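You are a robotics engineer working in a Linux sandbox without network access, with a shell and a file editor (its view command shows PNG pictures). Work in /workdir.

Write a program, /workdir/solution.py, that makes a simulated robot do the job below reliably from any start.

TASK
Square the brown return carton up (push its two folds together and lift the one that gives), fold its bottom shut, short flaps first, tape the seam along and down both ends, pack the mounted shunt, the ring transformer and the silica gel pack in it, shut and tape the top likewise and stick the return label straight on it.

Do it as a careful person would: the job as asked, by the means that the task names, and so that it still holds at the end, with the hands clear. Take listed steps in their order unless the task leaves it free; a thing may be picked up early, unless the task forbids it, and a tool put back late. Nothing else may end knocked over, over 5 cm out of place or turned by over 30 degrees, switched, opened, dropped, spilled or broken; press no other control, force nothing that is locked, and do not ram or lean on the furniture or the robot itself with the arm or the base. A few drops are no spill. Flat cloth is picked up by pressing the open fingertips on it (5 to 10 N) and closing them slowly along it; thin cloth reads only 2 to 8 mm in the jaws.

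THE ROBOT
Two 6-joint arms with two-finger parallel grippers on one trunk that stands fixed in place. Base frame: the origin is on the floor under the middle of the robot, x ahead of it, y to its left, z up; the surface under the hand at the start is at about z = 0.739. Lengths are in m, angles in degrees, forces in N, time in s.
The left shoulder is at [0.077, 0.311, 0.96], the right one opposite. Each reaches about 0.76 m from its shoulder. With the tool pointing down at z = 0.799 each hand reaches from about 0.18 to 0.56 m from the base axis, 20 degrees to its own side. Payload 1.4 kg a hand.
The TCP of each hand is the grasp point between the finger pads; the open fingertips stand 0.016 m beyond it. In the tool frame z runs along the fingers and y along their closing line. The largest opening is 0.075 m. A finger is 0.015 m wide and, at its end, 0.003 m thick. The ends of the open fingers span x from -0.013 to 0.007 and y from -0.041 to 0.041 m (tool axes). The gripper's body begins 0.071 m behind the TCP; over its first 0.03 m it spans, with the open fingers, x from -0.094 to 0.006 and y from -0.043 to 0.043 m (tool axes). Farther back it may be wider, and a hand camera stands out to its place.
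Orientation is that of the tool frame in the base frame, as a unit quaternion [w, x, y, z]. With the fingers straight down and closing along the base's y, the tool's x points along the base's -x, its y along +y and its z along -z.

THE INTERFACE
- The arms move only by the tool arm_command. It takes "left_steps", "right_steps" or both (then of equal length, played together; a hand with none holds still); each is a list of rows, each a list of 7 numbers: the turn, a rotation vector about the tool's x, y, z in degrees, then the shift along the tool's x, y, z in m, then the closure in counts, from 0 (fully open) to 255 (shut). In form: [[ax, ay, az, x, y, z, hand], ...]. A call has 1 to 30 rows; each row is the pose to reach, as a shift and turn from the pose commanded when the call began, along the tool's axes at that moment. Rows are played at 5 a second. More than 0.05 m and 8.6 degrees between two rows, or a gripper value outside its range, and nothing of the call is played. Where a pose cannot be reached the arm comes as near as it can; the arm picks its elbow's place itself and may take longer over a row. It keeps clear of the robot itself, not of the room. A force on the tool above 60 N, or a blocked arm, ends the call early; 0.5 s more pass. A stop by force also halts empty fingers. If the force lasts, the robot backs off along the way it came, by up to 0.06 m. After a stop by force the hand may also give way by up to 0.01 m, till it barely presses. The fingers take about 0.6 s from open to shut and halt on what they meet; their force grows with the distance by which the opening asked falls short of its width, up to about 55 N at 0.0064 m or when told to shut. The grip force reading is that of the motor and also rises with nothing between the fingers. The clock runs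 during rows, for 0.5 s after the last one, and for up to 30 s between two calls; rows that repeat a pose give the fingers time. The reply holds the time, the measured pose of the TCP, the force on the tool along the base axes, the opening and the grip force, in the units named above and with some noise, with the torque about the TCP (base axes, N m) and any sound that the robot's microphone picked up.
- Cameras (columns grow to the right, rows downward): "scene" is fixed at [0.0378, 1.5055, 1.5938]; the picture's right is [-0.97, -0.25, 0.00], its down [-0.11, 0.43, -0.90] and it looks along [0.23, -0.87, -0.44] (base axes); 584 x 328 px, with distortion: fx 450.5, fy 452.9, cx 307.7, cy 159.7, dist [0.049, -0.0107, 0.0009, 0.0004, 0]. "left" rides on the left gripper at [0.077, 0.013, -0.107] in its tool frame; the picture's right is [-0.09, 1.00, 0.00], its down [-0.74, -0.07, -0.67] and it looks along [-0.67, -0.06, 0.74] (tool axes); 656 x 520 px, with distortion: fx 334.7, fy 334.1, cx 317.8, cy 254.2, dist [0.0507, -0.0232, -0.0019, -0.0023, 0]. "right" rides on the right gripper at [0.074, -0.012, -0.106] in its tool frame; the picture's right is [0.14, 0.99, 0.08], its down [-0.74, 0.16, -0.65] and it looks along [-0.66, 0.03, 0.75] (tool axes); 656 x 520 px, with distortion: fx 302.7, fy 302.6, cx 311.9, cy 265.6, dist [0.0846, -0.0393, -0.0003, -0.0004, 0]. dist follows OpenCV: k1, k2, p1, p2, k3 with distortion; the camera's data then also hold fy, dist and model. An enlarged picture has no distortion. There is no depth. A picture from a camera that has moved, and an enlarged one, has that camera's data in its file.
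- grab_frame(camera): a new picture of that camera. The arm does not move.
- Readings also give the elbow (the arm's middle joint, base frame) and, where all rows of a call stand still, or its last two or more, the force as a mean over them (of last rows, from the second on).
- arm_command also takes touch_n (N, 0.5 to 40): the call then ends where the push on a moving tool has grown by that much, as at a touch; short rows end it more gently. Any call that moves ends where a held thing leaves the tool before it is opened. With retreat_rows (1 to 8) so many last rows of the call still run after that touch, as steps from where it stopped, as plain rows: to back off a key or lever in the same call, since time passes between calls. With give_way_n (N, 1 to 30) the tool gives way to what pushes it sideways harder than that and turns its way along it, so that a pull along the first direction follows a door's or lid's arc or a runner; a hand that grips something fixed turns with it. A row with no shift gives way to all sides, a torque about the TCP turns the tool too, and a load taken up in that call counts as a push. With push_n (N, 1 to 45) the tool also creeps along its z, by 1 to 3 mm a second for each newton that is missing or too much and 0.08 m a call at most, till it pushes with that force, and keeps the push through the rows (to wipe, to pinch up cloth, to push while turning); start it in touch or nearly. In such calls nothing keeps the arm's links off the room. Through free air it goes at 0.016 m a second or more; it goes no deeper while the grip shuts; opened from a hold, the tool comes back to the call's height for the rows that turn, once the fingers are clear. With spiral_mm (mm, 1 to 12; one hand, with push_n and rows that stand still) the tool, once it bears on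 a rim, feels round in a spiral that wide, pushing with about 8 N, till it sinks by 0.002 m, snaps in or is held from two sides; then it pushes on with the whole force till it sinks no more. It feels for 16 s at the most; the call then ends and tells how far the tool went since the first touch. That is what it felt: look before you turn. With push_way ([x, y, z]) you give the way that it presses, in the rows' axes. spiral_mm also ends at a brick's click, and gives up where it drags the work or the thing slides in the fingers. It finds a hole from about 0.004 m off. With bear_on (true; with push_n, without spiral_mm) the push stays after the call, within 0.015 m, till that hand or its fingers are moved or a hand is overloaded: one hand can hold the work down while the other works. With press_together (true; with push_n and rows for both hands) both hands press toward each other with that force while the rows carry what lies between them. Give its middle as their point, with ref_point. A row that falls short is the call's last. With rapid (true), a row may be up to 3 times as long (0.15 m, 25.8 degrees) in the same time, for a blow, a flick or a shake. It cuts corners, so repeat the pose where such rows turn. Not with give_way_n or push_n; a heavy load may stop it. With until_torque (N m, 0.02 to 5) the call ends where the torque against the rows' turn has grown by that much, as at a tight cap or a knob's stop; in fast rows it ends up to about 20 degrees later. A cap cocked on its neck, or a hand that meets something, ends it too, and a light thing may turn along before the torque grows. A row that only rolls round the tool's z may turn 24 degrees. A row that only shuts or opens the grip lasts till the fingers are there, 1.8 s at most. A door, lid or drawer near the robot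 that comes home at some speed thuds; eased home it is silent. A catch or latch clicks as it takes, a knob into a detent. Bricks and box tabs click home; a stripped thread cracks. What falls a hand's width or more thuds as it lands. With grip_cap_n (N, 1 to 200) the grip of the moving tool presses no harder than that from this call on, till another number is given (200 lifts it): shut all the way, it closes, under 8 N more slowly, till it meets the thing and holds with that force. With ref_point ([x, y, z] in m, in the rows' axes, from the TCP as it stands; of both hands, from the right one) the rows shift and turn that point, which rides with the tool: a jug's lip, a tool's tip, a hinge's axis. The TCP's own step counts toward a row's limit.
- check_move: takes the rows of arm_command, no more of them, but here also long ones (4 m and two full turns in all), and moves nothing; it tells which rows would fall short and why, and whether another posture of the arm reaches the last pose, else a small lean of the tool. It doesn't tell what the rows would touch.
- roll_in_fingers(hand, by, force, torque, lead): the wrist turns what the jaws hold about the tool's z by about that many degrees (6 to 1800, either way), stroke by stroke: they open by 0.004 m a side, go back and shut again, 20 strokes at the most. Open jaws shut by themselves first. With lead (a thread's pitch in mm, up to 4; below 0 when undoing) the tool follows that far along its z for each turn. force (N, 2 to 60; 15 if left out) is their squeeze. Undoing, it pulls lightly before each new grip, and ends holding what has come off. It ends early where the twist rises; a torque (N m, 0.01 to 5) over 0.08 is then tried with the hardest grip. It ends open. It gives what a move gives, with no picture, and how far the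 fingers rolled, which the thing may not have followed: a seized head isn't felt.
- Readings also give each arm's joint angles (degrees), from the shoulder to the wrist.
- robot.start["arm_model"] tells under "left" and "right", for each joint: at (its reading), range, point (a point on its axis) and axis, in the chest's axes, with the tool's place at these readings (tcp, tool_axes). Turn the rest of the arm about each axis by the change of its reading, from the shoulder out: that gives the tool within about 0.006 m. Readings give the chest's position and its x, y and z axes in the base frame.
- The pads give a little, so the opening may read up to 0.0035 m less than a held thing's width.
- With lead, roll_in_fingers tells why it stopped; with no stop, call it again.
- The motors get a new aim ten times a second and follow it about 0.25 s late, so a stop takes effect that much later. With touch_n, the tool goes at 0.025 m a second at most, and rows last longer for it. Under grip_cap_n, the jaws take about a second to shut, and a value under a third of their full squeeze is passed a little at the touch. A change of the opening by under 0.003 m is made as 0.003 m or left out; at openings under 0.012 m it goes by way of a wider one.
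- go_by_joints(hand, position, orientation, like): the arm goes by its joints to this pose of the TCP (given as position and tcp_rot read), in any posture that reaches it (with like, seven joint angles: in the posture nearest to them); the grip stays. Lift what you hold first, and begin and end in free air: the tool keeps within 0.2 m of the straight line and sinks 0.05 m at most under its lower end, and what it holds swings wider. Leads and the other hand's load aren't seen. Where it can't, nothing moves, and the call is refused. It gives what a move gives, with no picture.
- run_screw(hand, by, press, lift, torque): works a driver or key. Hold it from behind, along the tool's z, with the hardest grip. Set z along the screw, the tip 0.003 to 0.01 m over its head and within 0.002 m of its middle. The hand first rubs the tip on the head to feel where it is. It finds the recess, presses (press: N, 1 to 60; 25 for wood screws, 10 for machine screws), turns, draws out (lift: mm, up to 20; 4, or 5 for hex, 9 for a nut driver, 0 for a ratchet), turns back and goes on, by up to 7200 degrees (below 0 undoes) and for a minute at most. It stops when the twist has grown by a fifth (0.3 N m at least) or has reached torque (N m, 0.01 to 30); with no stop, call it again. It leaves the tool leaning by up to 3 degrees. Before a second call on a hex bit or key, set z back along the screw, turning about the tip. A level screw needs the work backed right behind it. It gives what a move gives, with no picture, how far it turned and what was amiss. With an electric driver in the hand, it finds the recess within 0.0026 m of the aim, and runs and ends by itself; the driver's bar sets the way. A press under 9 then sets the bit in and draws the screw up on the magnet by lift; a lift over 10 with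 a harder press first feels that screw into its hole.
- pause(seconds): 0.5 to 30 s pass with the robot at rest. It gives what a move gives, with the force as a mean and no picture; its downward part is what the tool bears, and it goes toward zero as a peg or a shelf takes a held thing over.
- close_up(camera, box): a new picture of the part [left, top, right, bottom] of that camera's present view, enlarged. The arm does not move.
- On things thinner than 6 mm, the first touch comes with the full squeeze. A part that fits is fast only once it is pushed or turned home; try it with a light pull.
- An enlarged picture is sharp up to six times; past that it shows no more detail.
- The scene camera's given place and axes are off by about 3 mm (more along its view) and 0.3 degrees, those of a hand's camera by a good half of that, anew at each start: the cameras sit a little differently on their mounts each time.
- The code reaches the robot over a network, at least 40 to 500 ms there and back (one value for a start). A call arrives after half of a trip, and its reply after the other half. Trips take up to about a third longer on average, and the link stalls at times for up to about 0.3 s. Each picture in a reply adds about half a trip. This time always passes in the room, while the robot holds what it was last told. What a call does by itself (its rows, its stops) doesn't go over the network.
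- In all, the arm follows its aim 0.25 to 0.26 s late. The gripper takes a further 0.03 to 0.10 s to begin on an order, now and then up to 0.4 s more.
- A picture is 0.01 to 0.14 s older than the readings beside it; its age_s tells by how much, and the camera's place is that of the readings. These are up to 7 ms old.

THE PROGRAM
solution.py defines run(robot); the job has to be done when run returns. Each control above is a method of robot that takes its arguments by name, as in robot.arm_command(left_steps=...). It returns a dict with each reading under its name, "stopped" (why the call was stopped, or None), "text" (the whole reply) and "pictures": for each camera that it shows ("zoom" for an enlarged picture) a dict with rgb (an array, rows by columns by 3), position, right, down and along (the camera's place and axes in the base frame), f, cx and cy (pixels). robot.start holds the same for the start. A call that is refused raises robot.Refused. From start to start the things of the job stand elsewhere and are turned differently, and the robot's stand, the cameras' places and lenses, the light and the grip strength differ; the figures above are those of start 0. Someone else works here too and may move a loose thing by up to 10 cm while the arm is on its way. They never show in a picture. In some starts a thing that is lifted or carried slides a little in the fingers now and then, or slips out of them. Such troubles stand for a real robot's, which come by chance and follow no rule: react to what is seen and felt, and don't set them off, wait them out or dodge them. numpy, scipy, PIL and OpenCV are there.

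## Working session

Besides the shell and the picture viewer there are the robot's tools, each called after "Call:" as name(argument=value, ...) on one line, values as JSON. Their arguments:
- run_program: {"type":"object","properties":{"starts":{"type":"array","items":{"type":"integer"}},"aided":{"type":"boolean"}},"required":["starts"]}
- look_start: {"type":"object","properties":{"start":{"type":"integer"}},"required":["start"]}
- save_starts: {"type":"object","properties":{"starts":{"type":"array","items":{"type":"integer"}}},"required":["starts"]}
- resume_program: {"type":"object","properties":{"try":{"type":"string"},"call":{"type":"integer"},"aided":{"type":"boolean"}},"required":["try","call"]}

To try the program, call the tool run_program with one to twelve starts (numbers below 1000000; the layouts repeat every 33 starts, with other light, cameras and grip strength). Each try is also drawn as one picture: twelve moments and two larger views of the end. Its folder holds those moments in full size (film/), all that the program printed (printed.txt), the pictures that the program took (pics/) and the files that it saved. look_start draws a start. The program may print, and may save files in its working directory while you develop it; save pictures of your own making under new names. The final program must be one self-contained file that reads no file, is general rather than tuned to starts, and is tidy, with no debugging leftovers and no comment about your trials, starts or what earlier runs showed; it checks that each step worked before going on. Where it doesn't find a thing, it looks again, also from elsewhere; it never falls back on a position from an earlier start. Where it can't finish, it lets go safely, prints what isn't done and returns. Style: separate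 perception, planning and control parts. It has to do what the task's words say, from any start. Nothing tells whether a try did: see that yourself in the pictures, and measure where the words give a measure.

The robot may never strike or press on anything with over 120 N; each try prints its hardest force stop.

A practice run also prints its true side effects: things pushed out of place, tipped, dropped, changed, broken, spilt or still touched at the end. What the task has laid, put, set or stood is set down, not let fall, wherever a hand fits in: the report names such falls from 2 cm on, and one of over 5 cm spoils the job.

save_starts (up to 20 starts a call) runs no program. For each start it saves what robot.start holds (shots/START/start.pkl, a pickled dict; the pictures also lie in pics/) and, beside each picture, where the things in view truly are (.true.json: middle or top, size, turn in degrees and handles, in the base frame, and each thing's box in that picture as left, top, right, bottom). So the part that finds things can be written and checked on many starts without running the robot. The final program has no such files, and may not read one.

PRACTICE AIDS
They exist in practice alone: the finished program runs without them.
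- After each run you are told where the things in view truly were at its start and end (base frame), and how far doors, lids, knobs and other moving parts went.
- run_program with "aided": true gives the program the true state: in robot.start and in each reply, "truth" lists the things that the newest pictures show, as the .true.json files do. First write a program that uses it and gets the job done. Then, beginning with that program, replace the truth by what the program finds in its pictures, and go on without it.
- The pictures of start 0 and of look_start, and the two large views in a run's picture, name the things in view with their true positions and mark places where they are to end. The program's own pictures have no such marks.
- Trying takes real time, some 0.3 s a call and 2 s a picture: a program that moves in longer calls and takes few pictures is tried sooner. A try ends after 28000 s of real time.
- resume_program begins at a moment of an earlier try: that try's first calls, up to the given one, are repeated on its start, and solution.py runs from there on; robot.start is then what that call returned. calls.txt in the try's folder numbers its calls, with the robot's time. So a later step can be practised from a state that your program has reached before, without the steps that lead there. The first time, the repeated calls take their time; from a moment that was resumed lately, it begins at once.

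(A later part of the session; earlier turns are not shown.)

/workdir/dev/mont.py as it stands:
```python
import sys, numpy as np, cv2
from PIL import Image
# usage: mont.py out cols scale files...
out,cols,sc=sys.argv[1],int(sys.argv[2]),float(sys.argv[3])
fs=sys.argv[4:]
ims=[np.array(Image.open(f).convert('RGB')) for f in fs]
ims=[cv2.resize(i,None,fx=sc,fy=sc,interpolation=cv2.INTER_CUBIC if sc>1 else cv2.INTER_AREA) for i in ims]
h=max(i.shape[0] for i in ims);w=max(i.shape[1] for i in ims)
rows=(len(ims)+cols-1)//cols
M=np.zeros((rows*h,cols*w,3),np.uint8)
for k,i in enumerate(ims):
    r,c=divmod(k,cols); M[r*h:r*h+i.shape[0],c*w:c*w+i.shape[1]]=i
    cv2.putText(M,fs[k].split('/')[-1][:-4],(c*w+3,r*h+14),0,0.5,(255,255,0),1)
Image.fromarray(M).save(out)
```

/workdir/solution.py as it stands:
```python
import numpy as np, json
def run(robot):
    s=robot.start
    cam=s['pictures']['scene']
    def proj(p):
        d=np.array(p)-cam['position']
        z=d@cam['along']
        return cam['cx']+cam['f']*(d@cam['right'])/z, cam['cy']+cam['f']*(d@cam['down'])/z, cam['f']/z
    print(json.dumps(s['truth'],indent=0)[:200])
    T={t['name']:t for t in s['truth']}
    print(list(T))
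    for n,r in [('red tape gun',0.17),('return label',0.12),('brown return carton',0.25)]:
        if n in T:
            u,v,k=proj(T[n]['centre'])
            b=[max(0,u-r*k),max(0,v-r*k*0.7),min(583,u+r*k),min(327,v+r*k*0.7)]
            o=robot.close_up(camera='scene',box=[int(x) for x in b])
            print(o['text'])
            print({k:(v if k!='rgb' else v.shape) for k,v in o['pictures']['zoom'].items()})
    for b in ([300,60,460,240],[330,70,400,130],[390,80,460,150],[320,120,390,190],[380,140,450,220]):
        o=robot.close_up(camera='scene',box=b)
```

View /workdir/dev/m.png

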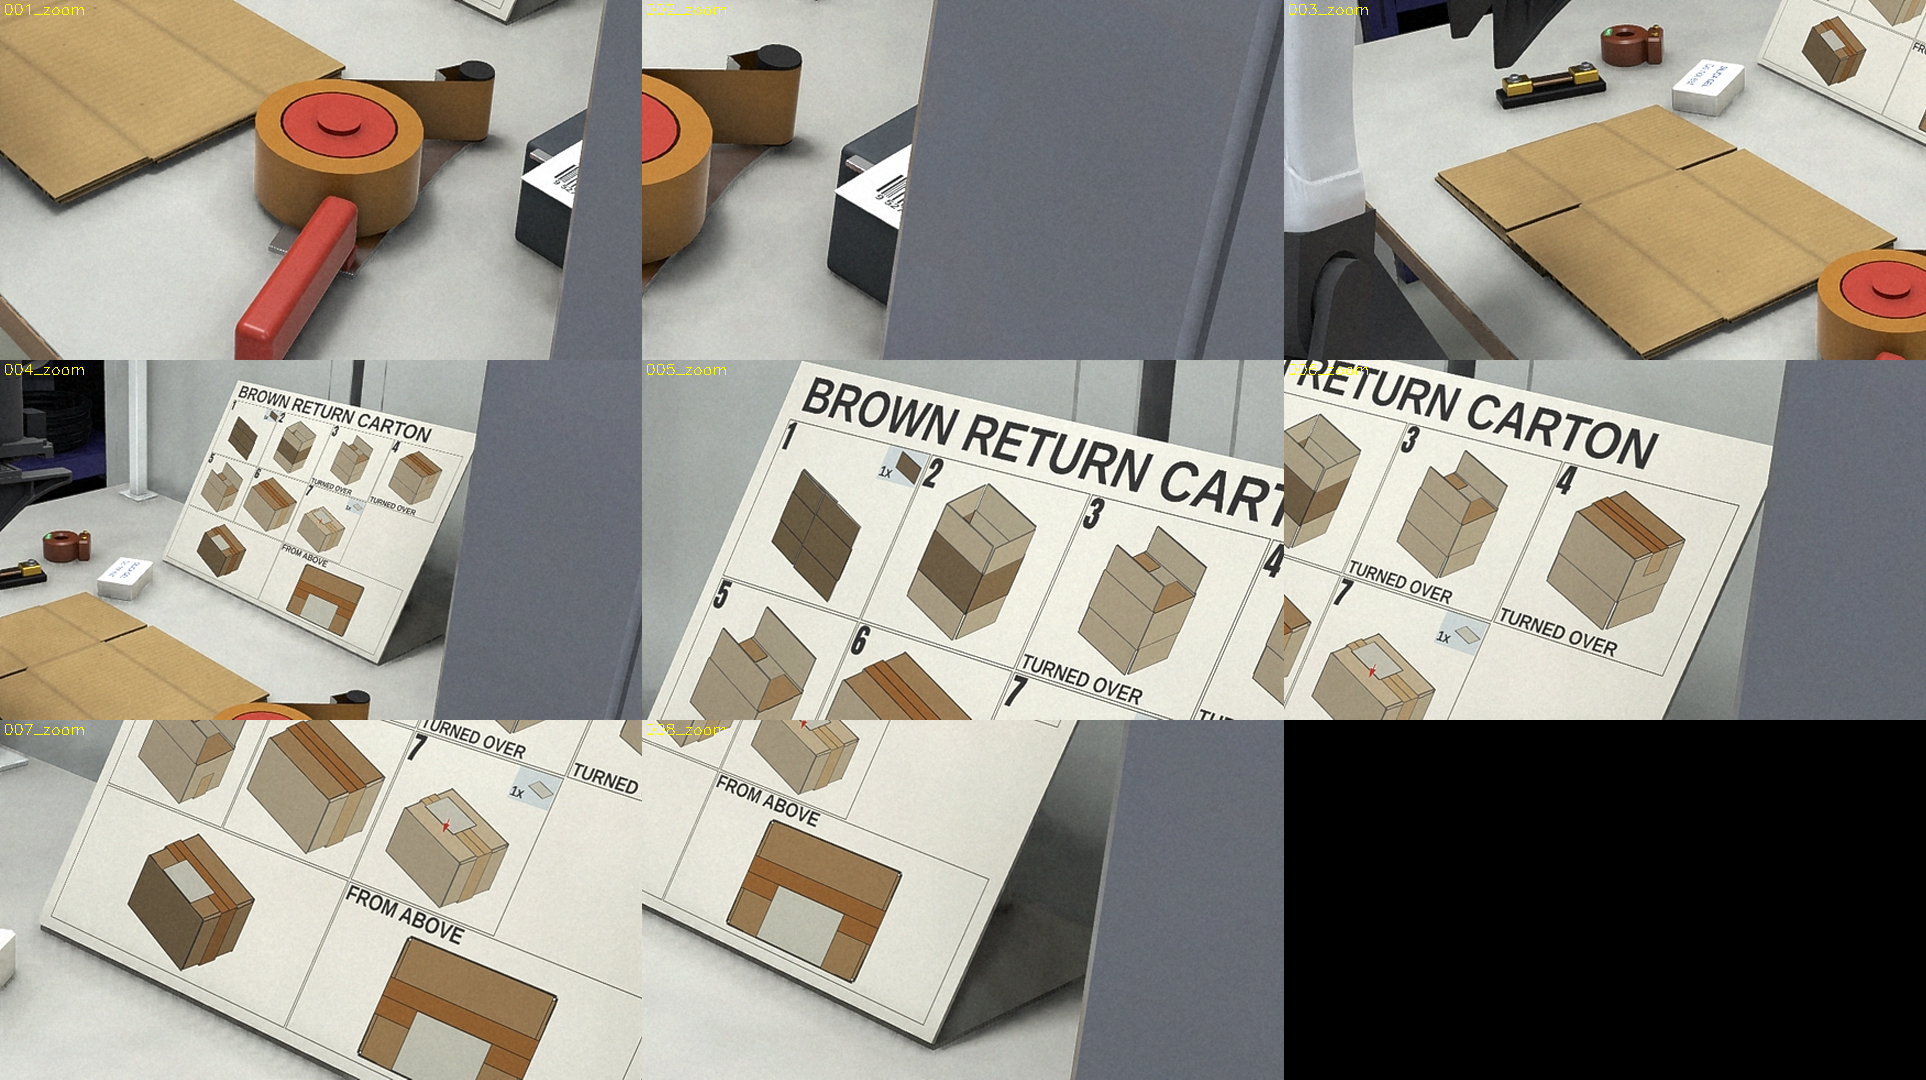

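View /workdir/runs/004_start10/film.png

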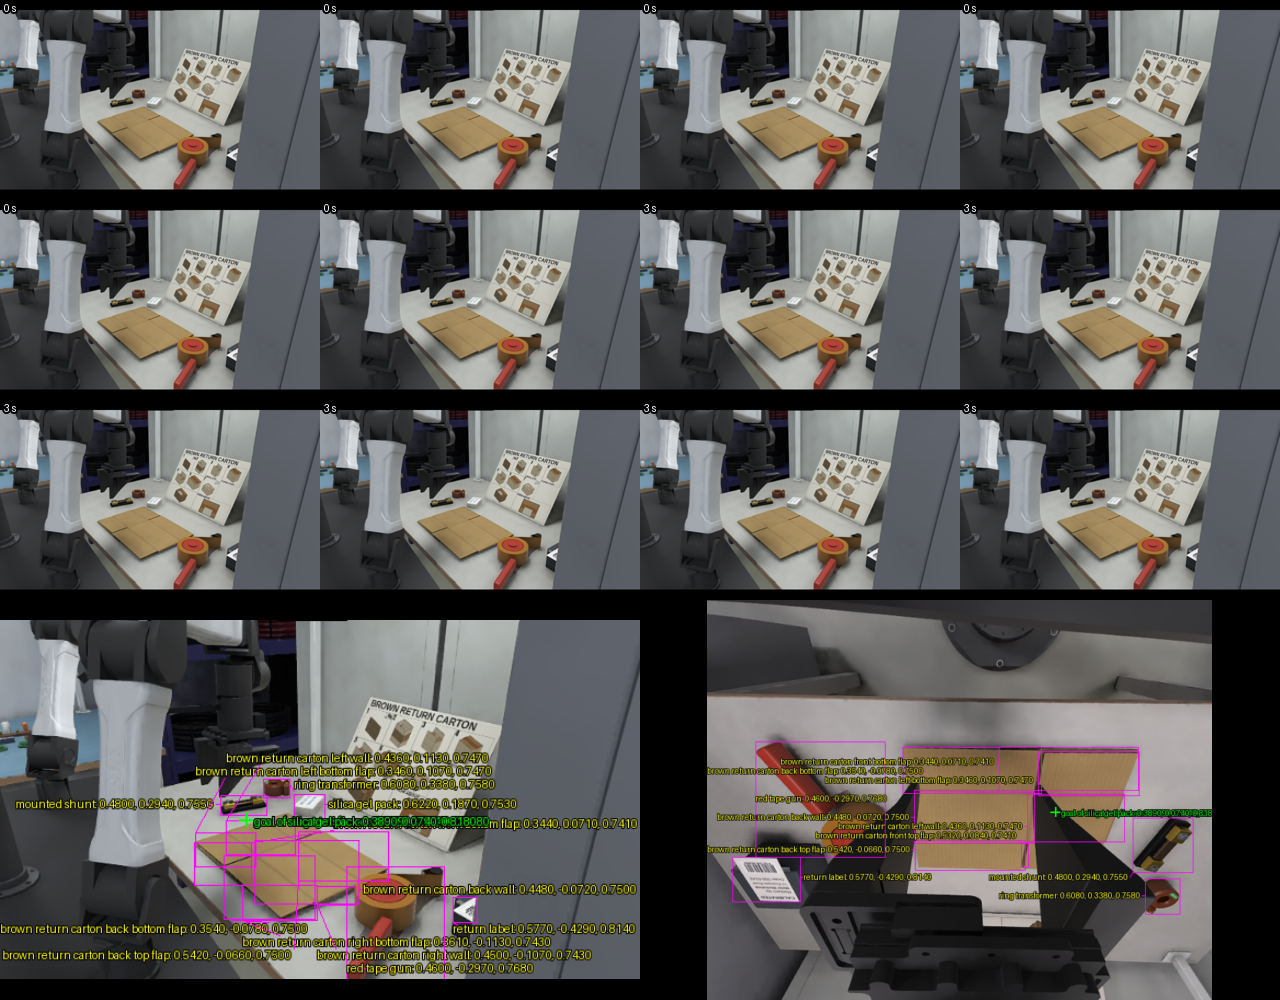

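```bash
cd /workdir; cat > dev/kin0.py <<'EOF'
import pickle, numpy as np
from scipy.spatial.transform import Rotation as Rot
np.set_printoptions(precision=4,suppress=True,linewidth=160)
def fk(m,q):
    R=np.eye(3);t=np.zeros(3);pts=[];axs=[]
    for i in range(7):
        a=np.array(m['axis'][i]);p=np.array(m['point'][i])
        pts.append(R@p+t);axs.append(R@a)
        if np.linalg.norm(a)<.5: continue
        Ri=Rot.from_rotvec(a/np.linalg.norm(a)*np.radians(q[i]-m['at'][i])).as_matrix()
        t=t+R@(p-Ri@p);R=R@Ri
    return R@np.array(m['tcp'])+t,R@np.array(m['tool_axes']).T,np.array(pts),np.array(axs)
for k in (0,1,7):
    s=pickle.load(open(f'shots/{k}/start.pkl','rb'))
    for h in ('left','right'):
        m=s['arm_model'][h]
        p,R,pts,axs=fk(m,[0,0,0,90,0,90,0])
        print(k,h,s['chest position'],p);print(R);print(np.hstack([pts,axs]))
EOF
python3 dev/kin0.py; python3 - <<'EOF'
import pickle,numpy as np
from scipy.spatial.transform import Rotation as Rot
np.set_printoptions(precision=3,suppress=True,linewidth=160)
for i in range(0,33,3):
    s=pickle.load(open(f'/workdir/shots/{i}/start.pkl','rb'))
    for h in ('left','right'):
        q=s[h+'_tcp_rot'];R=Rot.from_quat([*q[1:],q[0]]).as_matrix();c=s['pictures'][h]
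        print(i,h,R.T@(c['position']-s[h+'_position']),R.T@c['along'],R.T@c['right'],c['f'],c['cx'],c['cy'],c['rgb'].shape, s['pictures']['scene']['f'],s['pictures']['scene']['rgb'].shape)
EOF
```

```text
0 left [0.0, 0.0, 0.9601] [0.5652 0.3    0.2801]
[[ 0.0001  0.      1.    ]
 [-0.      1.     -0.    ]
 [-1.     -0.      0.    ]]
[[ 0.06    0.3    -0.0409  0.      0.     -1.    ]
 [ 0.08    0.2999  0.      0.      1.      0.    ]
 [ 0.08    0.2999  0.      0.      0.      0.    ]
 [ 0.08    0.3     0.264   0.      1.      0.    ]
 [ 0.3249  0.3     0.324   0.      1.      0.    ]
 [ 0.3989  0.3     0.3636 -0.0001  0.      1.    ]
 [ 0.4342  0.3     0.324  -1.      0.     -0.    ]]
0 right [0.0, 0.0, 0.9601] [ 0.5653 -0.3     0.28  ]
[[-0.0001  0.      1.    ]
 [ 0.      1.      0.    ]
 [-1.      0.0001 -0.    ]]
[[ 0.06   -0.3    -0.0409  0.      0.      1.    ]
 [ 0.08   -0.3     0.     -0.      1.      0.    ]
 [ 0.08   -0.3     0.      0.      0.      0.    ]
 [ 0.0801 -0.3     0.264  -0.      1.      0.    ]
 [ 0.325  -0.2999  0.324  -0.      1.     -0.    ]
 [ 0.3991 -0.3     0.3636 -0.     -0.     -1.    ]
 [ 0.4343 -0.3     0.3241  1.      0.     -0.    ]]
1 left [0.0001, -0.0, 0.9598] [0.5654 0.3    0.2801]
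[[ 0.0001  0.      1.    ]
 [-0.0001  1.     -0.    ]
 [-1.     -0.      0.    ]]
[[ 0.06    0.3    -0.0409  0.      0.     -1.    ]
 [ 0.08    0.3    -0.      0.      1.      0.    ]
 [ 0.08    0.3    -0.      0.      0.      0.    ]
 [ 0.08    0.2999  0.264   0.      1.      0.    ]
 [ 0.325   0.3     0.324   0.      1.      0.    ]
 [ 0.399   0.2999  0.3635 -0.      0.      1.    ]
 [ 0.4343  0.2999  0.324  -1.      0.     -0.    ]]
1 right [0.0001, -0.0, 0.9598] [ 0.5653 -0.3     0.28  ]
[[ 0.0001  0.      1.    ]
 [-0.0001  1.     -0.    ]
 [-1.     -0.      0.0001]]
[[ 0.06   -0.3    -0.0409  0.      0.      1.    ]
 [ 0.08   -0.3    -0.      0.      1.      0.    ]
 [ 0.08   -0.3    -0.      0.      0.      0.    ]
 [ 0.08   -0.3     0.264   0.      1.     -0.    ]
 [ 0.3249 -0.3     0.324   0.      1.     -0.    ]
 [ 0.3989 -0.3     0.3636  0.     -0.     -1.    ]
 [ 0.4343 -0.3     0.324   1.     -0.      0.0001]]
7 left [0.0001, -0.0, 0.9601] [0.5652 0.3    0.28  ]
[[ 0.     -0.      1.    ]
 [-0.0001  1.     -0.    ]
 [-1.     -0.0001 -0.    ]]
[[ 0.06    0.3    -0.0409  0.      0.     -1.    ]
 [ 0.08    0.3    -0.      0.0001  1.      0.    ]
 [ 0.08    0.3    -0.      0.      0.      0.    ]
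 [ 0.08    0.3     0.264   0.0001  1.     -0.    ]
 [ 0.325   0.2999  0.3239  0.0001  1.      0.    ]
 [ 0.3989  0.3     0.3635 -0.0001  0.      1.    ]
 [ 0.4343  0.3     0.3239 -1.      0.      0.    ]]
7 right [0.0001, -0.0, 0.9601] [ 0.5654 -0.3     0.28  ]
[[ 0.0001 -0.      1.    ]
 [-0.      1.      0.0001]
 [-1.      0.      0.0001]]
[[ 0.06   -0.3    -0.0409  0.      0.      1.    ]
 [ 0.08   -0.3    -0.     -0.      1.      0.    ]
 [ 0.08   -0.3     0.      0.      0.      0.    ]
 [ 0.08   -0.3     0.2639 -0.      1.     -0.    ]
 [ 0.325  -0.3     0.324  -0.      1.     -0.    ]
 [ 0.3991 -0.3     0.3635  0.      0.     -1.    ]
 [ 0.4343 -0.3     0.324   1.      0.0001  0.0001]]
0 left [ 0.076  0.014 -0.104] [-0.671 -0.057  0.739] [-0.089  0.996 -0.004] 334.7 317.8 254.2 (520, 656, 3) 450.5 (328, 584, 3)
0 right [ 0.074 -0.011 -0.105] [-0.66   0.032  0.75 ] [0.143 0.986 0.083] 302.7 311.9 265.6 (520, 656, 3) 450.5 (328, 584, 3)
3 left [ 0.079  0.003 -0.105] [-0.637 -0.126  0.76 ] [-0.113  0.991  0.069] 290.8 328.9 256.0 (520, 656, 3) 437.3 (328, 584, 3)
3 right [ 0.077 -0.012 -0.109] [-0.539  0.119  0.834] [ 0.073  0.993 -0.094] 290.3 318.7 268.0 (520, 656, 3) 437.3 (328, 584, 3)
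6 left [ 0.082  0.01  -0.107] [-0.535 -0.084  0.841] [-0.127  0.992  0.018] 331.9 325.7 270.5 (520, 656, 3) 446.1 (328, 584, 3)
6 right [ 0.08  -0.011 -0.108] [-0.572  0.092  0.815] [ 0.038  0.996 -0.086] 288.4 329.9 266.4 (520, 656, 3) 446.1 (328, 584, 3)
9 left [ 0.084  0.004 -0.107] [-0.628 -0.069  0.775] [-0.106  0.994  0.003] 277.5 337.0 262.8 (520, 656, 3) 347.8 (328, 584, 3)
9 right [ 0.079 -0.01  -0.11 ] [-0.596  0.078  0.8  ] [ 0.049  0.997 -0.06 ] 292.1 317.0 264.7 (520, 656, 3) 347.8 (328, 584, 3)
12 left [ 0.076  0.007 -0.105] [-0.59  -0.012  0.807] [-0.145  0.985 -0.091] 346.7 339.9 256.4 (520, 656, 3) 441.7 (328, 584, 3)
12 right [ 0.085 -0.005 -0.109] [-0.57  0.05  0.82] [0.113 0.993 0.018] 289.8 323.7 257.3 (520, 656, 3) 441.7 (328, 584, 3)
15 left [ 0.084  0.007 -0.109] [-0.629 -0.057  0.776] [-0.169  0.983 -0.065] 321.1 344.7 262.4 (520, 656, 3) 459.6 (328, 584, 3)
15 right [ 0.077 -0.012 -0.107] [-0.594  0.117  0.796] [ 0.123  0.991 -0.054] 341.4 315.8 253.6 (520, 656, 3) 459.6 (328, 584, 3)
18 left [ 0.079  0.004 -0.105] [-0.612 -0.037  0.79 ] [-0.084  0.996 -0.018] 294.3 335.0 265.3 (520, 656, 3) 458.1 (328, 584, 3)
18 right [ 0.082 -0.005 -0.107] [-0.638  0.09   0.765] [0.165 0.986 0.021] 303.9 325.7 272.6 (520, 656, 3) 458.1 (328, 584, 3)
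21 left [ 0.086  0.004 -0.11 ] [-0.672 -0.018  0.74 ] [-0.053  0.998 -0.024] 324.4 335.8 244.4 (520, 656, 3) 446.1 (328, 584, 3)
21 right [ 0.088 -0.01  -0.11 ] [-0.62   0.095  0.779] [0.174 0.985 0.018] 282.1 340.0 257.5 (520, 656, 3) 446.1 (328, 584, 3)
24 left [ 0.079  0.004 -0.106] [-0.631  0.003  0.776] [-0.107  0.99  -0.091] 300.7 323.8 254.0 (520, 656, 3) 372.7 (328, 584, 3)
24 right [ 0.075 -0.011 -0.107] [-0.586  0.024  0.81 ] [ 0.021  1.    -0.014] 287.1 331.2 265.3 (520, 656, 3) 372.7 (328, 584, 3)
27 left [ 0.081  0.014 -0.109] [-0.592  0.003  0.806] [-0.042  0.999 -0.035] 302.4 308.3 251.9 (520, 656, 3) 446.1 (328, 584, 3)
27 right [ 0.085 -0.007 -0.109] [-0.611  0.027  0.791] [0.11  0.993 0.05 ] 321.1 345.2 254.9 (520, 656, 3) 446.1 (328, 584, 3)
30 left [ 0.078  0.012 -0.108] [-0.565 -0.114  0.817] [-0.213  0.977 -0.011] 336.5 342.6 258.0 (520, 656, 3) 448.4 (328, 584, 3)
30 right [ 0.079 -0.008 -0.109] [-0.634  0.063  0.771] [0.127 0.992 0.024] 277.5 323.2 261.7 (520, 656, 3) 448.4 (328, 584, 3)
```

```bash
cd /workdir; cat > dev/lib0.py <<'EOF'
import numpy as np, cv2, time
from scipy.spatial.transform import Rotation as Rot
np.set_printoptions(precision=4,suppress=True,linewidth=160)
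def unit(v):
    v=np.asarray(v,float); return v/np.linalg.norm(v)
def rot(axis,deg): return Rot.from_rotvec(unit(axis)*np.radians(deg)).as_matrix()
def rotvec(R): return np.degrees(Rot.from_matrix(R).as_rotvec())
def quat2R(q): return Rot.from_quat([q[1],q[2],q[3],q[0]]).as_matrix()
def R2quat(R):
    q=Rot.from_matrix(R).as_quat(); return [float(q[3]),float(q[0]),float(q[1]),float(q[2])]
def frame(z,x=None,y=None):
    z=unit(z)
    if x is not None:
        x=unit(np.asarray(x,float)-z*(z@np.asarray(x,float))); y=np.cross(z,x)
    else:
        y=unit(np.asarray(y,float)-z*(z@np.asarray(y,float))); x=np.cross(y,z)
    return np.column_stack([x,y,z])
X,Y,Z=np.eye(3)
LO=np.array([-148,-88,2,-88,2,-118.]);HI=np.array([173,118,175,88,178,118.])
def ik(hand,p,R):
    """joint angles (6) and margin in degrees (negative: out of reach)"""
    s=1 if hand=='left' else -1
    W=np.asarray(p)-0.1663*R[:,2]-0.044*R[:,0]-np.array([0.06,0.3*s,0.96])
    a=np.arctan2(W[1],W[0]); r=np.array([np.cos(a),np.sin(a),0]); n=np.array([-r[1],r[0],0])
    z=R[:,2]; yaw=np.arcsin(np.clip(z@n,-1,1)); pitch=np.arctan2(-z[2],z@r)
    u=np.cos(pitch)*r-np.sin(pitch)*Z
    P=W-0.074*u; pr,pz=P@r-0.02,P[2]
    l1,l2=0.264,np.hypot(0.245,0.06); d=np.hypot(pr,pz)
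    c=(l1*l1+l2*l2-d*d)/(2*l1*l2); over=max(0,d-l1-l2)
    inner=np.arccos(np.clip(c,-1,1))
    q2=np.arctan2(pr,pz)-np.arccos(np.clip((l1*l1+d*d-l2*l2)/(2*l1*d),-1,1))
    q4=180-np.degrees(inner)+np.degrees(np.arctan2(0.06,0.245))
    q2=np.degrees(q2); q5=np.degrees(pitch)-(q2+q4-90)
    x0=np.cross(n,u)  # tool x at zero roll
    roll=np.degrees(np.arctan2(np.cross(x0,R[:,0])@z,x0@R[:,0]))
    q=np.array([-s*np.degrees(a),q2,q4,q5,90+s*np.degrees(yaw),-s*roll])
    m=min((q-LO).min(),(HI-q).min(),q4-14-(over*1000))
    return q,m
def fk(hand,q):
    s=1 if hand=='left' else -1
    R1=rot(Z,-s*q[0]); b=np.array([0.06,0.3*s,0.96])
    sh=b+R1@[0.02,0,0]; R2=R1@rot(Y,q[1]); el=sh+R2@[0,0,0.264]
    R3=R2@rot(Y,q[2]-90); wr=el+R3@[0.245,0,0.06]; R4=R3@rot(Y,q[3]); W=wr+R4@[0.074,0,0]
    R6=R4@rot(Z,s*(q[4]-90))@rot(X,-s*q[5])
    R=R6@np.array([[0,0,1],[0,1,0],[-1,0,0.]])
    return W+0.1663*R[:,2]+0.044*R[:,0],R,(sh,el,wr,W)
class Bot:
    def __init__(s,robot):
        s.r=robot; s.last=robot.start; s.cmd={}; s.grip={}
        for h in ('left','right'):
            s.cmd[h]=s.pose(h); s.grip[h]=int(round(255*(1-min(1,s.last[h+'_grip_width']/0.075))))
        s.truth={}; s.note(robot.start)
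    def note(s,o):
        if 'left_position' in o: s.last=o
        for t in o.get('truth') or []: s.truth[t['name'].replace('brown return carton ','')]=t
        return o
    def pose(s,h): return np.array(s.last[h+'_position']),quat2R(s.last[h+'_tcp_rot'])
    def force(s,h): return np.array(s.last[h+'_force'])
    def rows(s,h,poses):
        p0,R0=s.cmd[h]
        return [[*map(float,rotvec(R0.T@R)),*map(float,R0.T@(p-p0)),int(g)] for p,R,g in poses]
    def path(s,h,way,step=0.03,turn=7.):
        p0,R0=s.cmd[h]; g=s.grip[h]; out=[]
        for w in way:
            p=np.asarray(w[0],float) if w[0] is not None else p0; R=w[1] if len(w)>1 and w[1] is not None else R0
            g=w[2] if len(w)>2 and w[2] is not None else g
            rv=rotvec(R0.T@R); n=max(1,int(np.ceil(max(np.linalg.norm(p-p0)/step,np.linalg.norm(rv)/turn)-1e-9)))
            for k in range(1,n+1): out.append((p0+(p-p0)*k/n,R0@Rot.from_rotvec(np.radians(rv)*k/n).as_matrix(),g))
            p0,R0=p,R
        return out
    def play(s,seq,**kw):
        n=max(len(v) for v in seq.values())
        seq={h:v+[v[-1]]*(n-len(v)) for h,v in seq.items()}
        for i in range(0,n,30):
            o=s.note(s.r.arm_command(**{h+'_steps':s.rows(h,v[i:i+30]) for h,v in seq.items()},**kw))
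            for h,v in seq.items():
                p,R,g=v[i:i+30][-1]; s.grip[h]=g; s.cmd[h]=(p,R)
            if o['stopped']:
                print('STOPPED',o['stopped'])
                for h in seq: s.cmd[h]=s.pose(h)
                break
        return o
    def move(s,h,*way,step=0.03,turn=7.,**kw): return s.play({h:s.path(h,way,step,turn)},**kw)
    def both(s,L,R,step=0.03,turn=7.,**kw): return s.play({'left':s.path('left',L,step,turn),'right':s.path('right',R,step,turn)},**kw)
    def setgrip(s,h,g,**kw): return s.play({h:[(*s.cmd[h],g)]},**kw)
    def joints(s,h,p,R):
        o=s.note(s.r.go_by_joints(hand=h,position=[float(v) for v in p],orientation=R2quat(R))); s.cmd[h]=(np.array(p,float),R); return o
    def pic(s,c):
        o=s.note(s.r.grab_frame(camera=c)); return o['pictures'][c]
    def zoom(s,c,box):
        o=s.note(s.r.close_up(camera=c,box=[int(v) for v in box])); return o['pictures']['zoom']
    def rep(s,h,tag=''):
        p,R=s.pose(h); pc,Rc=s.cmd[h]
        print(tag,h,'t',s.last['time'],'p',p,'err mm',np.round((p-pc)*1e3,1),'rot',np.round(rotvec(R@Rc.T),1),'F',s.force(h),'w',s.last[h+'_grip_width'])
def proj(c,P):
    d=np.atleast_2d(P)-c['position']; z=d@c['along']; x=d@c['right']/z; y=d@c['down']/z
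    if 'dist' in c:
        k1,k2,p1,p2,k3=c['dist']; r2=x*x+y*y; k=1+k1*r2+k2*r2*r2+k3*r2**3
        x,y=x*k+2*p1*x*y+p2*(r2+2*x*x),y*k+p1*(r2+2*y*y)+2*p2*x*y
    return np.column_stack([c['cx']+c['f']*x,c['cy']+c.get('fy',c['f'])*y])
EOF
cat > dev/t.py <<'EOF'
import sys;sys.path.insert(0,'/workdir/dev')
from lib0 import *
import pickle
for k in (0,1,7):
    s=pickle.load(open(f'/workdir/shots/{k}/start.pkl','rb'))
    for h in ('left','right'):
        q,m=ik(h,s[h+'_position'],quat2R(s[h+'_tcp_rot'])); print(q,m,s[h+'_joint angles'],fk(h,q)[0]-s[h+'_position'])
R=frame([1,.3,-.5],x=[0,.5,-1]);
for h in ('left','right'):
    q,m=ik(h,[.5,0,.85],R);print(q,m,fk(h,q)[0],rotvec(fk(h,q)[1]@R.T))
EOF
python3 dev/t.py
cat > dev/e1.py <<'EOF'
def run(robot):
    b=Bot(robot)
    g=np.array(b.truth['red tape gun']['centre']); lab=np.array(b.truth['return label']['centre'])
    print(b.truth['red tape gun'],b.truth['return label'])
    def look(tgt,R,d,zooms=()):
        # camera looks at tgt through the upper part of the picture
        cam=np.array([0.08,-0.01,-0.108]); ray=unit([-0.15,0.05,1])
        p=tgt-R@(cam+ray*d)
        print('ik',ik('right',p,R))
        o=b.move('right',(p,R)); b.rep('right'); 
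        c=b.pic('right'); u,v=proj(c,tgt)[0]
        for z in zooms: b.zoom('right',[max(0,u-z),max(0,v-z*.8),min(655,u+z),min(519,v+z*.8)])
        return o
    o=look(g+[0.05,0,0],frame([0,0,-1],x=[-1,0,0]),0.3,[160]); print(o['text'],list(o))
    o=look(g+[0.12,0.04,0],frame([0.2,0,-1],x=[-1,0,0]),0.22,[90])
    o=look(g+[0.12,0.04,0],frame([0.3,-0.8,-1],x=[-0.3,1,0]),0.22,[90])
    o=look(lab,frame([1,-0.3,-1],x=[-1,0,0]),0.28,[110])
    o=look(lab,frame([1,-0.2,-0.15],x=[0,0,-1]),0.24,[110])
    print(robot.check_move(right_steps=[[0,0,0,0,0,0.5,0]])['text'])
EOF
cat dev/lib0.py dev/e1.py > solution.py
```

```text
[-31.8717   5.3052  92.9837  81.7863  90.3153 -31.2985] 6.213675326667783 [-31.9, 5.3, 0.0, 93.0, 81.8, 90.3, -31.4] [0. 0. 0.]
[30.8031 15.0902 93.668  71.1888 89.2331 30.2305] 16.81119110780473 [30.8, 15.1, 0.0, 93.7, 71.1, 89.3, 30.2] [ 0. -0. -0.]
[10.4381  5.3518 94.6735 79.7803 89.5694 10.0951] 8.219686394705164 [10.4, 5.4, 0.0, 94.6, 79.8, 89.5, 10.1] [ 0.  0. -0.]
[46.9406 22.034  82.1529 75.88   89.431  45.909 ] 12.119968406542668 [46.9, 22.0, 0.0, 82.2, 75.8, 89.5, 46.0] [ 0.  0. -0.]
[ 11.2429   6.6218 102.5947  70.512   90.4034  10.8982] 17.48795146577612 [11.2, 6.7, 0.0, 102.5, 70.6, 90.4, 10.9] [-0. -0.  0.]
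[47.5167 22.9625 81.8843 75.1532 90.     46.4854] 12.846799874657563 [47.5, 23.0, 0.0, 81.8, 75.3, 90.0, 46.5] [ 0.  0. -0.]
[ 48.4469  47.1701  86.9669   4.592  144.9223  13.3057] 33.07773373173819 [ 0.5  -0.    0.85] [-0.  0. -0.]
[ 37.0947  33.7784 118.6698 -35.3837 108.3193  38.817 ] 52.616321471896285 [ 0.5  -0.    0.85] [-0.  0.  0.]
```

Call:
run_program(starts=[4], aided=true)

```text
start 4: the program ran to its end; ended at 17 s after 16 calls; force stops 0; side effects: none; picture: runs/005_start4/film.png
truly, at the start (base frame, m): brown return carton middle [0.449, 0.084, 0.747], turned -79.0 degrees; mounted shunt middle [0.529, 0.278, 0.76], turned 79.0 degrees; brown return carton inside top [0.4, 0.074, 0.823], turned -79.0 degrees; ring transformer middle [0.458, 0.356, 0.762], turned 175.0 degrees; silica gel pack middle [0.72, 0.2, 0.759], turned 60.0 degrees; return label middle [0.582, -0.502, 0.82], turned -98.0 degrees; brown return carton left bottom flap middle [0.354, 0.101, 0.753], turned to 0.0 degrees (shut 90.0, open 0.0); brown return carton left wall middle [0.442, 0.118, 0.753], turned to 2.0 degrees (shut 90.0, open 0.0); brown return carton back bottom flap middle [0.386, -0.082, 0.756], turned to 0.0 degrees (shut 90.0, open 0.0); brown return carton front bottom flap middle [0.357, 0.065, 0.747], turned to 0.0 degrees (shut 90.0, open 0.0); brown return carton left top flap middle [0.53, 0.136, 0.753], turned to 0.0 degrees (shut 90.0, open 0.0); brown return carton back wall middle [0.478, -0.063, 0.756], turned to 178.0 degrees (shut 90.0, open 0.0); brown return carton front top flap middle [0.541, 0.103, 0.747], turned to 0.0 degrees (shut 90.0, open 0.0); red tape gun middle [0.418, -0.29, 0.774], turned 10.0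 degrees; brown return carton back top flap middle [0.57, -0.044, 0.756], turned to 0.0 degrees (shut 90.0, open 0.0)
truly, at the end (base frame, m): brown return carton middle [0.449, 0.084, 0.747], turned -79.0 degrees; mounted shunt middle [0.529, 0.278, 0.76], turned 79.0 degrees; brown return carton inside top [0.4, 0.074, 0.823], turned -79.0 degrees; ring transformer middle [0.458, 0.356, 0.762], turned 175.0 degrees; silica gel pack middle [0.72, 0.2, 0.759], turned 60.0 degrees; return label middle [0.582, -0.502, 0.82], turned -98.0 degrees; red tape gun middle [0.418, -0.29, 0.774], turned 10.0 degrees; brown return carton left bottom flap middle [0.354, 0.101, 0.753], turned to 0.0 degrees (shut 90.0, open 0.0); label feeder middle [0.608, -0.506, 0.782], turned -98.0 degrees; brown return carton left wall middle [0.442, 0.118, 0.753], turned to 2.0 degrees (shut 90.0, open 0.0); brown return carton front bottom flap middle [0.357, 0.065, 0.747], turned to 0.0 degrees (shut 90.0, open 0.0); brown return carton left top flap middle [0.53, 0.136, 0.753], turned to 0.0 degrees (shut 90.0, open 0.0); brown return carton front top flap middle [0.541, 0.103, 0.747], turned to 0.0 degrees (shut 90.0, open 0.0); brown return carton back bottom flap middle [0.386, -0.082, 0.756], turned to 0.0 degrees (shut 90.0, open 0.0); brown return carton back wall middle [0.478, -0.063, 0.756], turned to 178.0 degrees (shut 90.0, open 0.0); brown return carton back top flap middle [0.57, -0.044, 0.756], turned to 0.0 degrees (shut 90.0, open 0.0)
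truly, parts that move: brown return carton left bottom flap turns from 90 (shut) to 0 (open) degrees: 0 at the start, 0 to 0 on the way, 0 at the end; brown return carton left wall turns from 90 (shut) to 0 (open) degrees: 2 at the start, 2 to 2 on the way, 2 at the end; brown return carton back bottom flap turns from 90 (shut) to 0 (open) degrees: 0 at the start, 0 to 0 on the way, 0 at the end; brown return carton front bottom flap turns from 90 (shut) to 0 (open) degrees: 0 at the start, 0 to 0 on the way, 0 at the end; brown return carton left top flap turns from 90 (shut) to 0 (open) degrees: 0 at the start, 0 to 0 on the way, 0 at the end; brown return carton back wall turns from 90 (shut) to 0 (open) degrees: 178 at the start, 178 to 178 on the way, 178 at the end; brown return carton front top flap turns from 90 (shut) to 0 (open) degrees: 0 at the start, 0 to 0 on the way, 0 at the end; brown return carton back top flap turns from 90 (shut) to 0 (open) degrees: 0 at the start, 0 to 0 on the way, 0 at the end
[ 0.4656 -0.2539  0.9634] err mm [-38.   40.9   1.1] rot [ 0.1 -0.8 -0.5] F [-7.3 -0.3 -2.7] w 0.075
time: 2.9
left_position: [0.3483, 0.1878, 0.9586]
left_tcp_rot: [0.002, 0.004, 1.0, 0.005]
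left_force: [0.3, -0.5, -0.4]
left_moment: [0.0, 0.01, -0.01]
left_grip_width: 0.075
left_grip_force: 0.0
left_joint angles: [19.0, 17.4, 0.0, 89.3, 73.3, 90.7, 18.5]
left_elbow: [0.1538, 0.2681, 1.212]
right_position: [0.4656, -0.2539, 0.9634]
right_tcp_rot: [0.007, 0.004, 1.0, 0.001]
right_force: [-7.3, -0.3, -2.7]
right_moment: [-0.01, -0.02, -0.08]
right_grip_width: 0.075
right_grip_force: 0.0
right_joint angles: [5.8, 43.5, 0.0, 48.2, 87.5, 90.0, 6.2]
right_elbow: [0.2611, -0.2801, 1.1511]
right hand out of reach, approached as far as the arm can: row 11 (row 11: joint 4 at its end (1 is at the shoulder); short by 0.026 m and 0.0 degrees)
right joints allow a turn about the tool's z of: [110.0, -120.0]
chest position: [-0.0, 0.0001, 0.9598]
chest axes: [[1.0, 0.0, 0.0], [0.0, 1.0, 0.0], [0.0, 0.0, 1.0]] ['stopped', 'text', 'time', 'left_position', 'left_tcp_rot', 'left_force', 'left_moment', 'left_grip_width', 'left_grip_force', 'left_joint angles', 'left_elbow', 'right_position', 'right_tcp_rot', 'right_force', 'right_moment', 'right_grip_width', 'right_grip_force', 'right_joint angles', 'right_elbow', 'right hand out of reach, approached as far as the arm can', "right joints allow a turn about the tool's z of", 'chest position', 'chest axes', 'truth', 'pictures']
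ik (array([ 5.4649, 63.0483, 28.0961, 77.5958, 91.0702,  5.3594]), np.float64(10.404211240058999))
 right t 5.2 p [ 0.5256 -0.2126  0.9002] err mm [-37.4  38.3   9.7] rot [ 0.7 -0.6  0.9] F [1.5 0.1 2.5] w 0.075
ik (array([ 19.1549,  44.3637,  66.7141,  67.7254, 130.496 ,  93.2247]), np.float64(20.27458979149904))
 right t 9.3 p [ 0.4821 -0.1774  0.889 ] err mm [-38.8  41.5   1.3] rot [1.3 0.4 1.8] F [-6.3 -4.4 -0.2] w 0.075
ik (array([-18.8939,  11.259 , 106.3357,  16.1923,  88.4152, -24.9651]), np.float64(68.66432628662032))
 right t 13.0 p [ 0.4516 -0.4255  0.9514] err mm [-41.6  37.5 -11.8] rot [ 0.6  0.9 -3. ] F [ 2.5 -0.1 -0.3] w 0.075
ik (array([-31.032 ,  24.902 , 149.2089, -75.2301,  70.4965,  -2.9863]), np.float64(12.76987023865604))
 right t 15.7 p [ 0.4174 -0.4378  0.8596] err mm [-45.4  42.2 -23.1] rot [ 1.   5.2 -0.4] F [1.6 0.7 1.6] w 0.075
right hand would fall short: row 1 (row 1: the arm is stretched; short by 0.121 m and 0.0 degrees; no clear posture reaches the last pose from here)
```

```bash
cd /workdir; head -3 runs/005_start4/printed.txt; ls runs/005_start4/pics | tr '\n' ' '; python3 dev/mont.py dev/m.png 4 0.75 $(ls runs/005_start4/pics/*.png | grep -v 000_)
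```

```text
{'name': 'red tape gun', 'centre': [0.418, -0.29, 0.774], 'size': [0.307, 0.125, 0.058], 'yaw': 10.0, 'tilt': 0, 'foot_top_z': [0.745, 0.803], 'handles': [[0.329, -0.324, 0.774]]} {'name': 'return label', 'centre': [0.582, -0.502, 0.82], 'size': [0.076, 0.114, 0.0], 'yaw': -98.0, 'tilt': 0, 'foot_top_z': [0.819, 0.821]}
ik (array([  0.6092,  62.576 ,  13.7608, 103.6632,  90.    ,   0.6092]), np.float64(-15.663217848165687))
 right t 2.9 p [ 0.4656 -0.2539  0.9634] err mm [-38.   40.9   1.1] rot [ 0.1 -0.8 -0.5] F [-7.3 -0.3 -2.7] w 0.075
000_left.json 000_left.png 000_right.json 000_right.png 000_scene.json 000_scene.png 002_right.json 002_right.png 003_zoom.json 003_zoom.png 006_right.json 006_right.png 007_zoom.json 007_zoom.png 009_right.json 009_right.png 010_zoom.json 010_zoom.png 013_right.json 013_right.png 014_zoom.json 014_zoom.png 016_right.json 016_right.png 017_zoom.json 017_zoom.png 
```

View /workdir/dev/m.png

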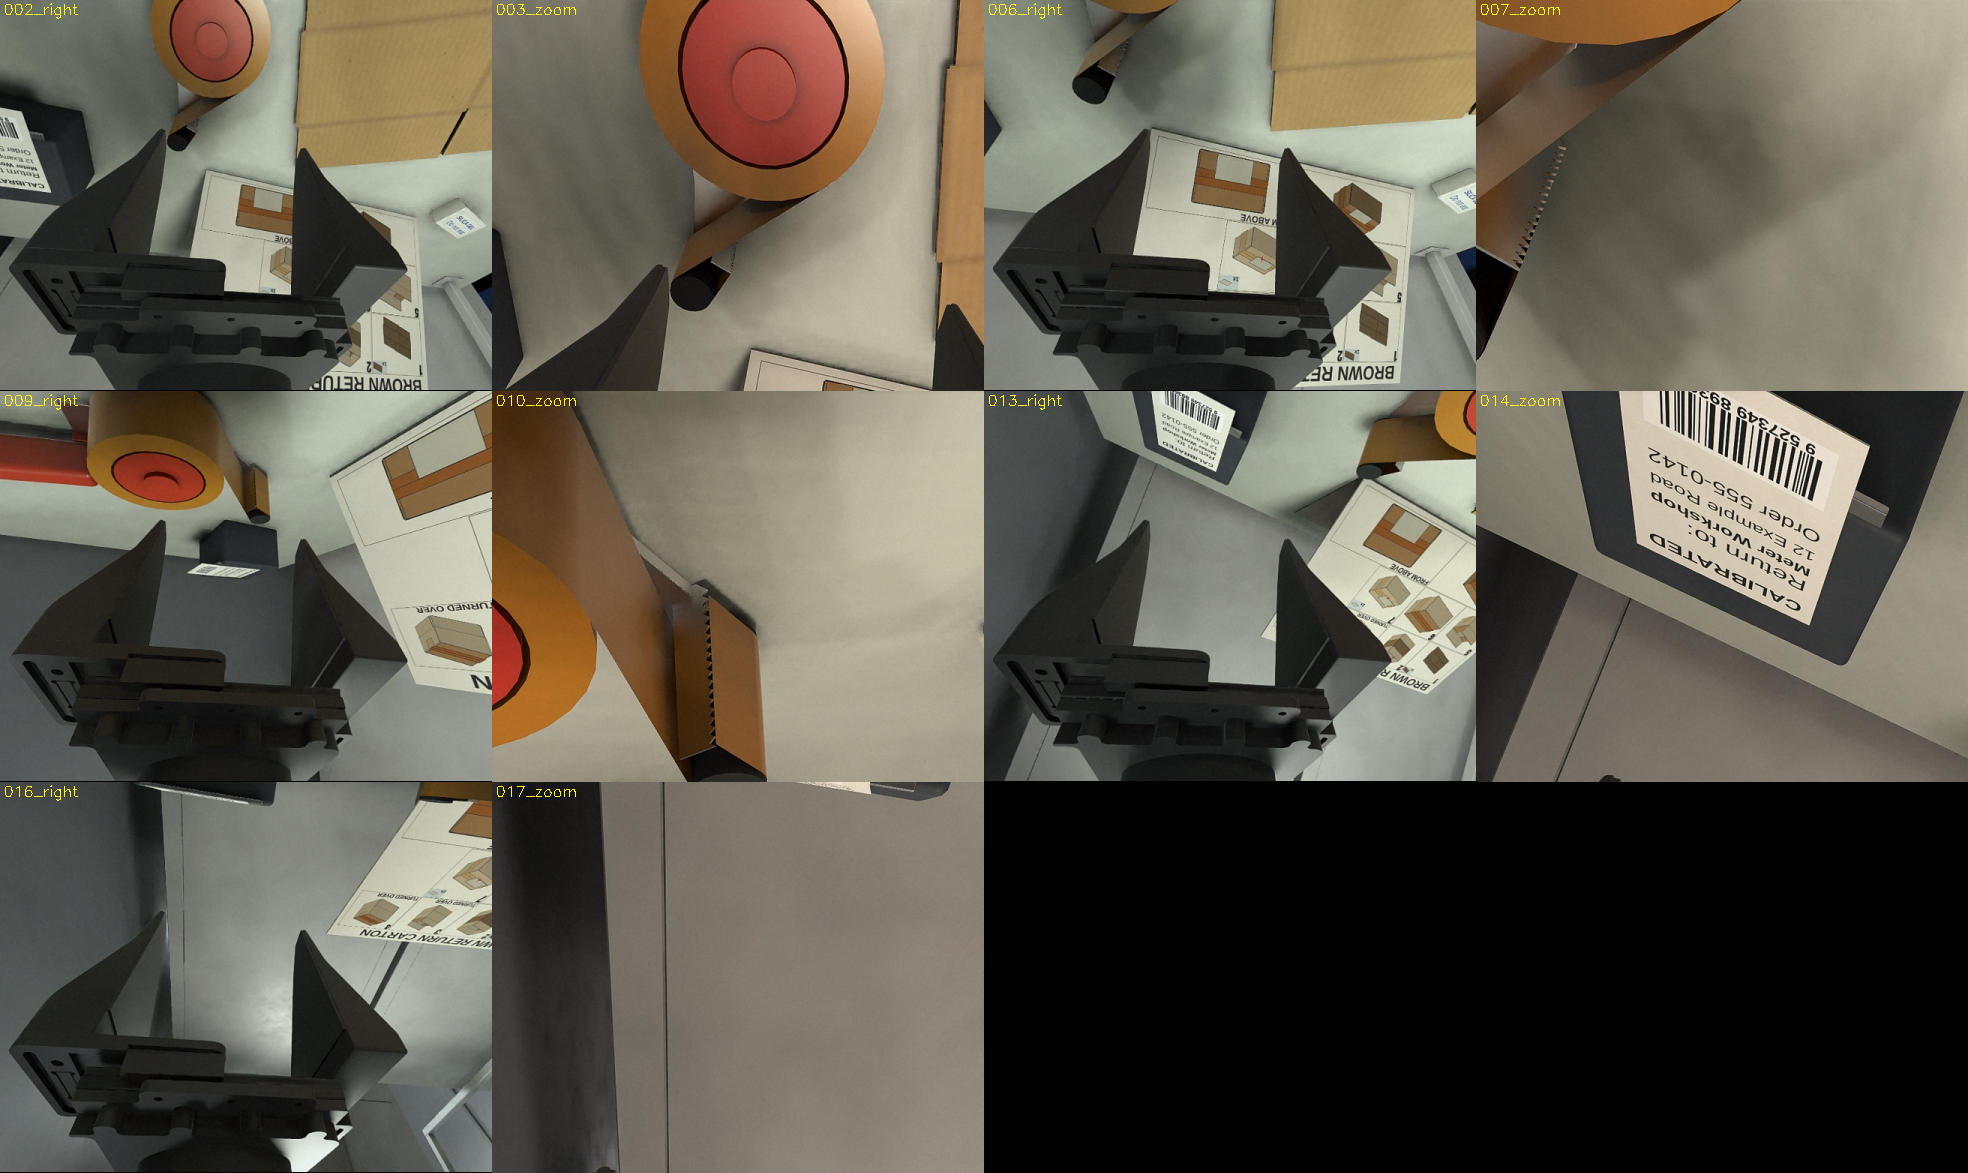

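```bash
cd /workdir; cat > dev/e1.py <<'EOF'
def run(robot):
    b=Bot(robot)
    T=b.truth['red tape gun']; g=np.array(T['centre']); ax=rot(Z,T['yaw'])
    c=robot.start['pictures']['scene']
    def z(p,r):
        u,v=proj(c,p)[0]; k=c['f']/((p-c['position'])@c['along'])*r
        b.zoom('scene',[max(0,u-k),max(0,v-k*.56),min(583,u+k),min(327,v+k*.56)])
    z(g,0.3); z(g+ax@[0.12,0,0],0.1); z(g+ax@[-0.07,0,0],0.15)
    z(np.array(b.truth['return label']['centre']),0.16)
    for k in ('red tape gun','return label','label feeder','leaflet'): print(b.truth.get(k))
EOF
cat dev/lib0.py dev/e1.py > solution.py
```

```text
(no output)
```

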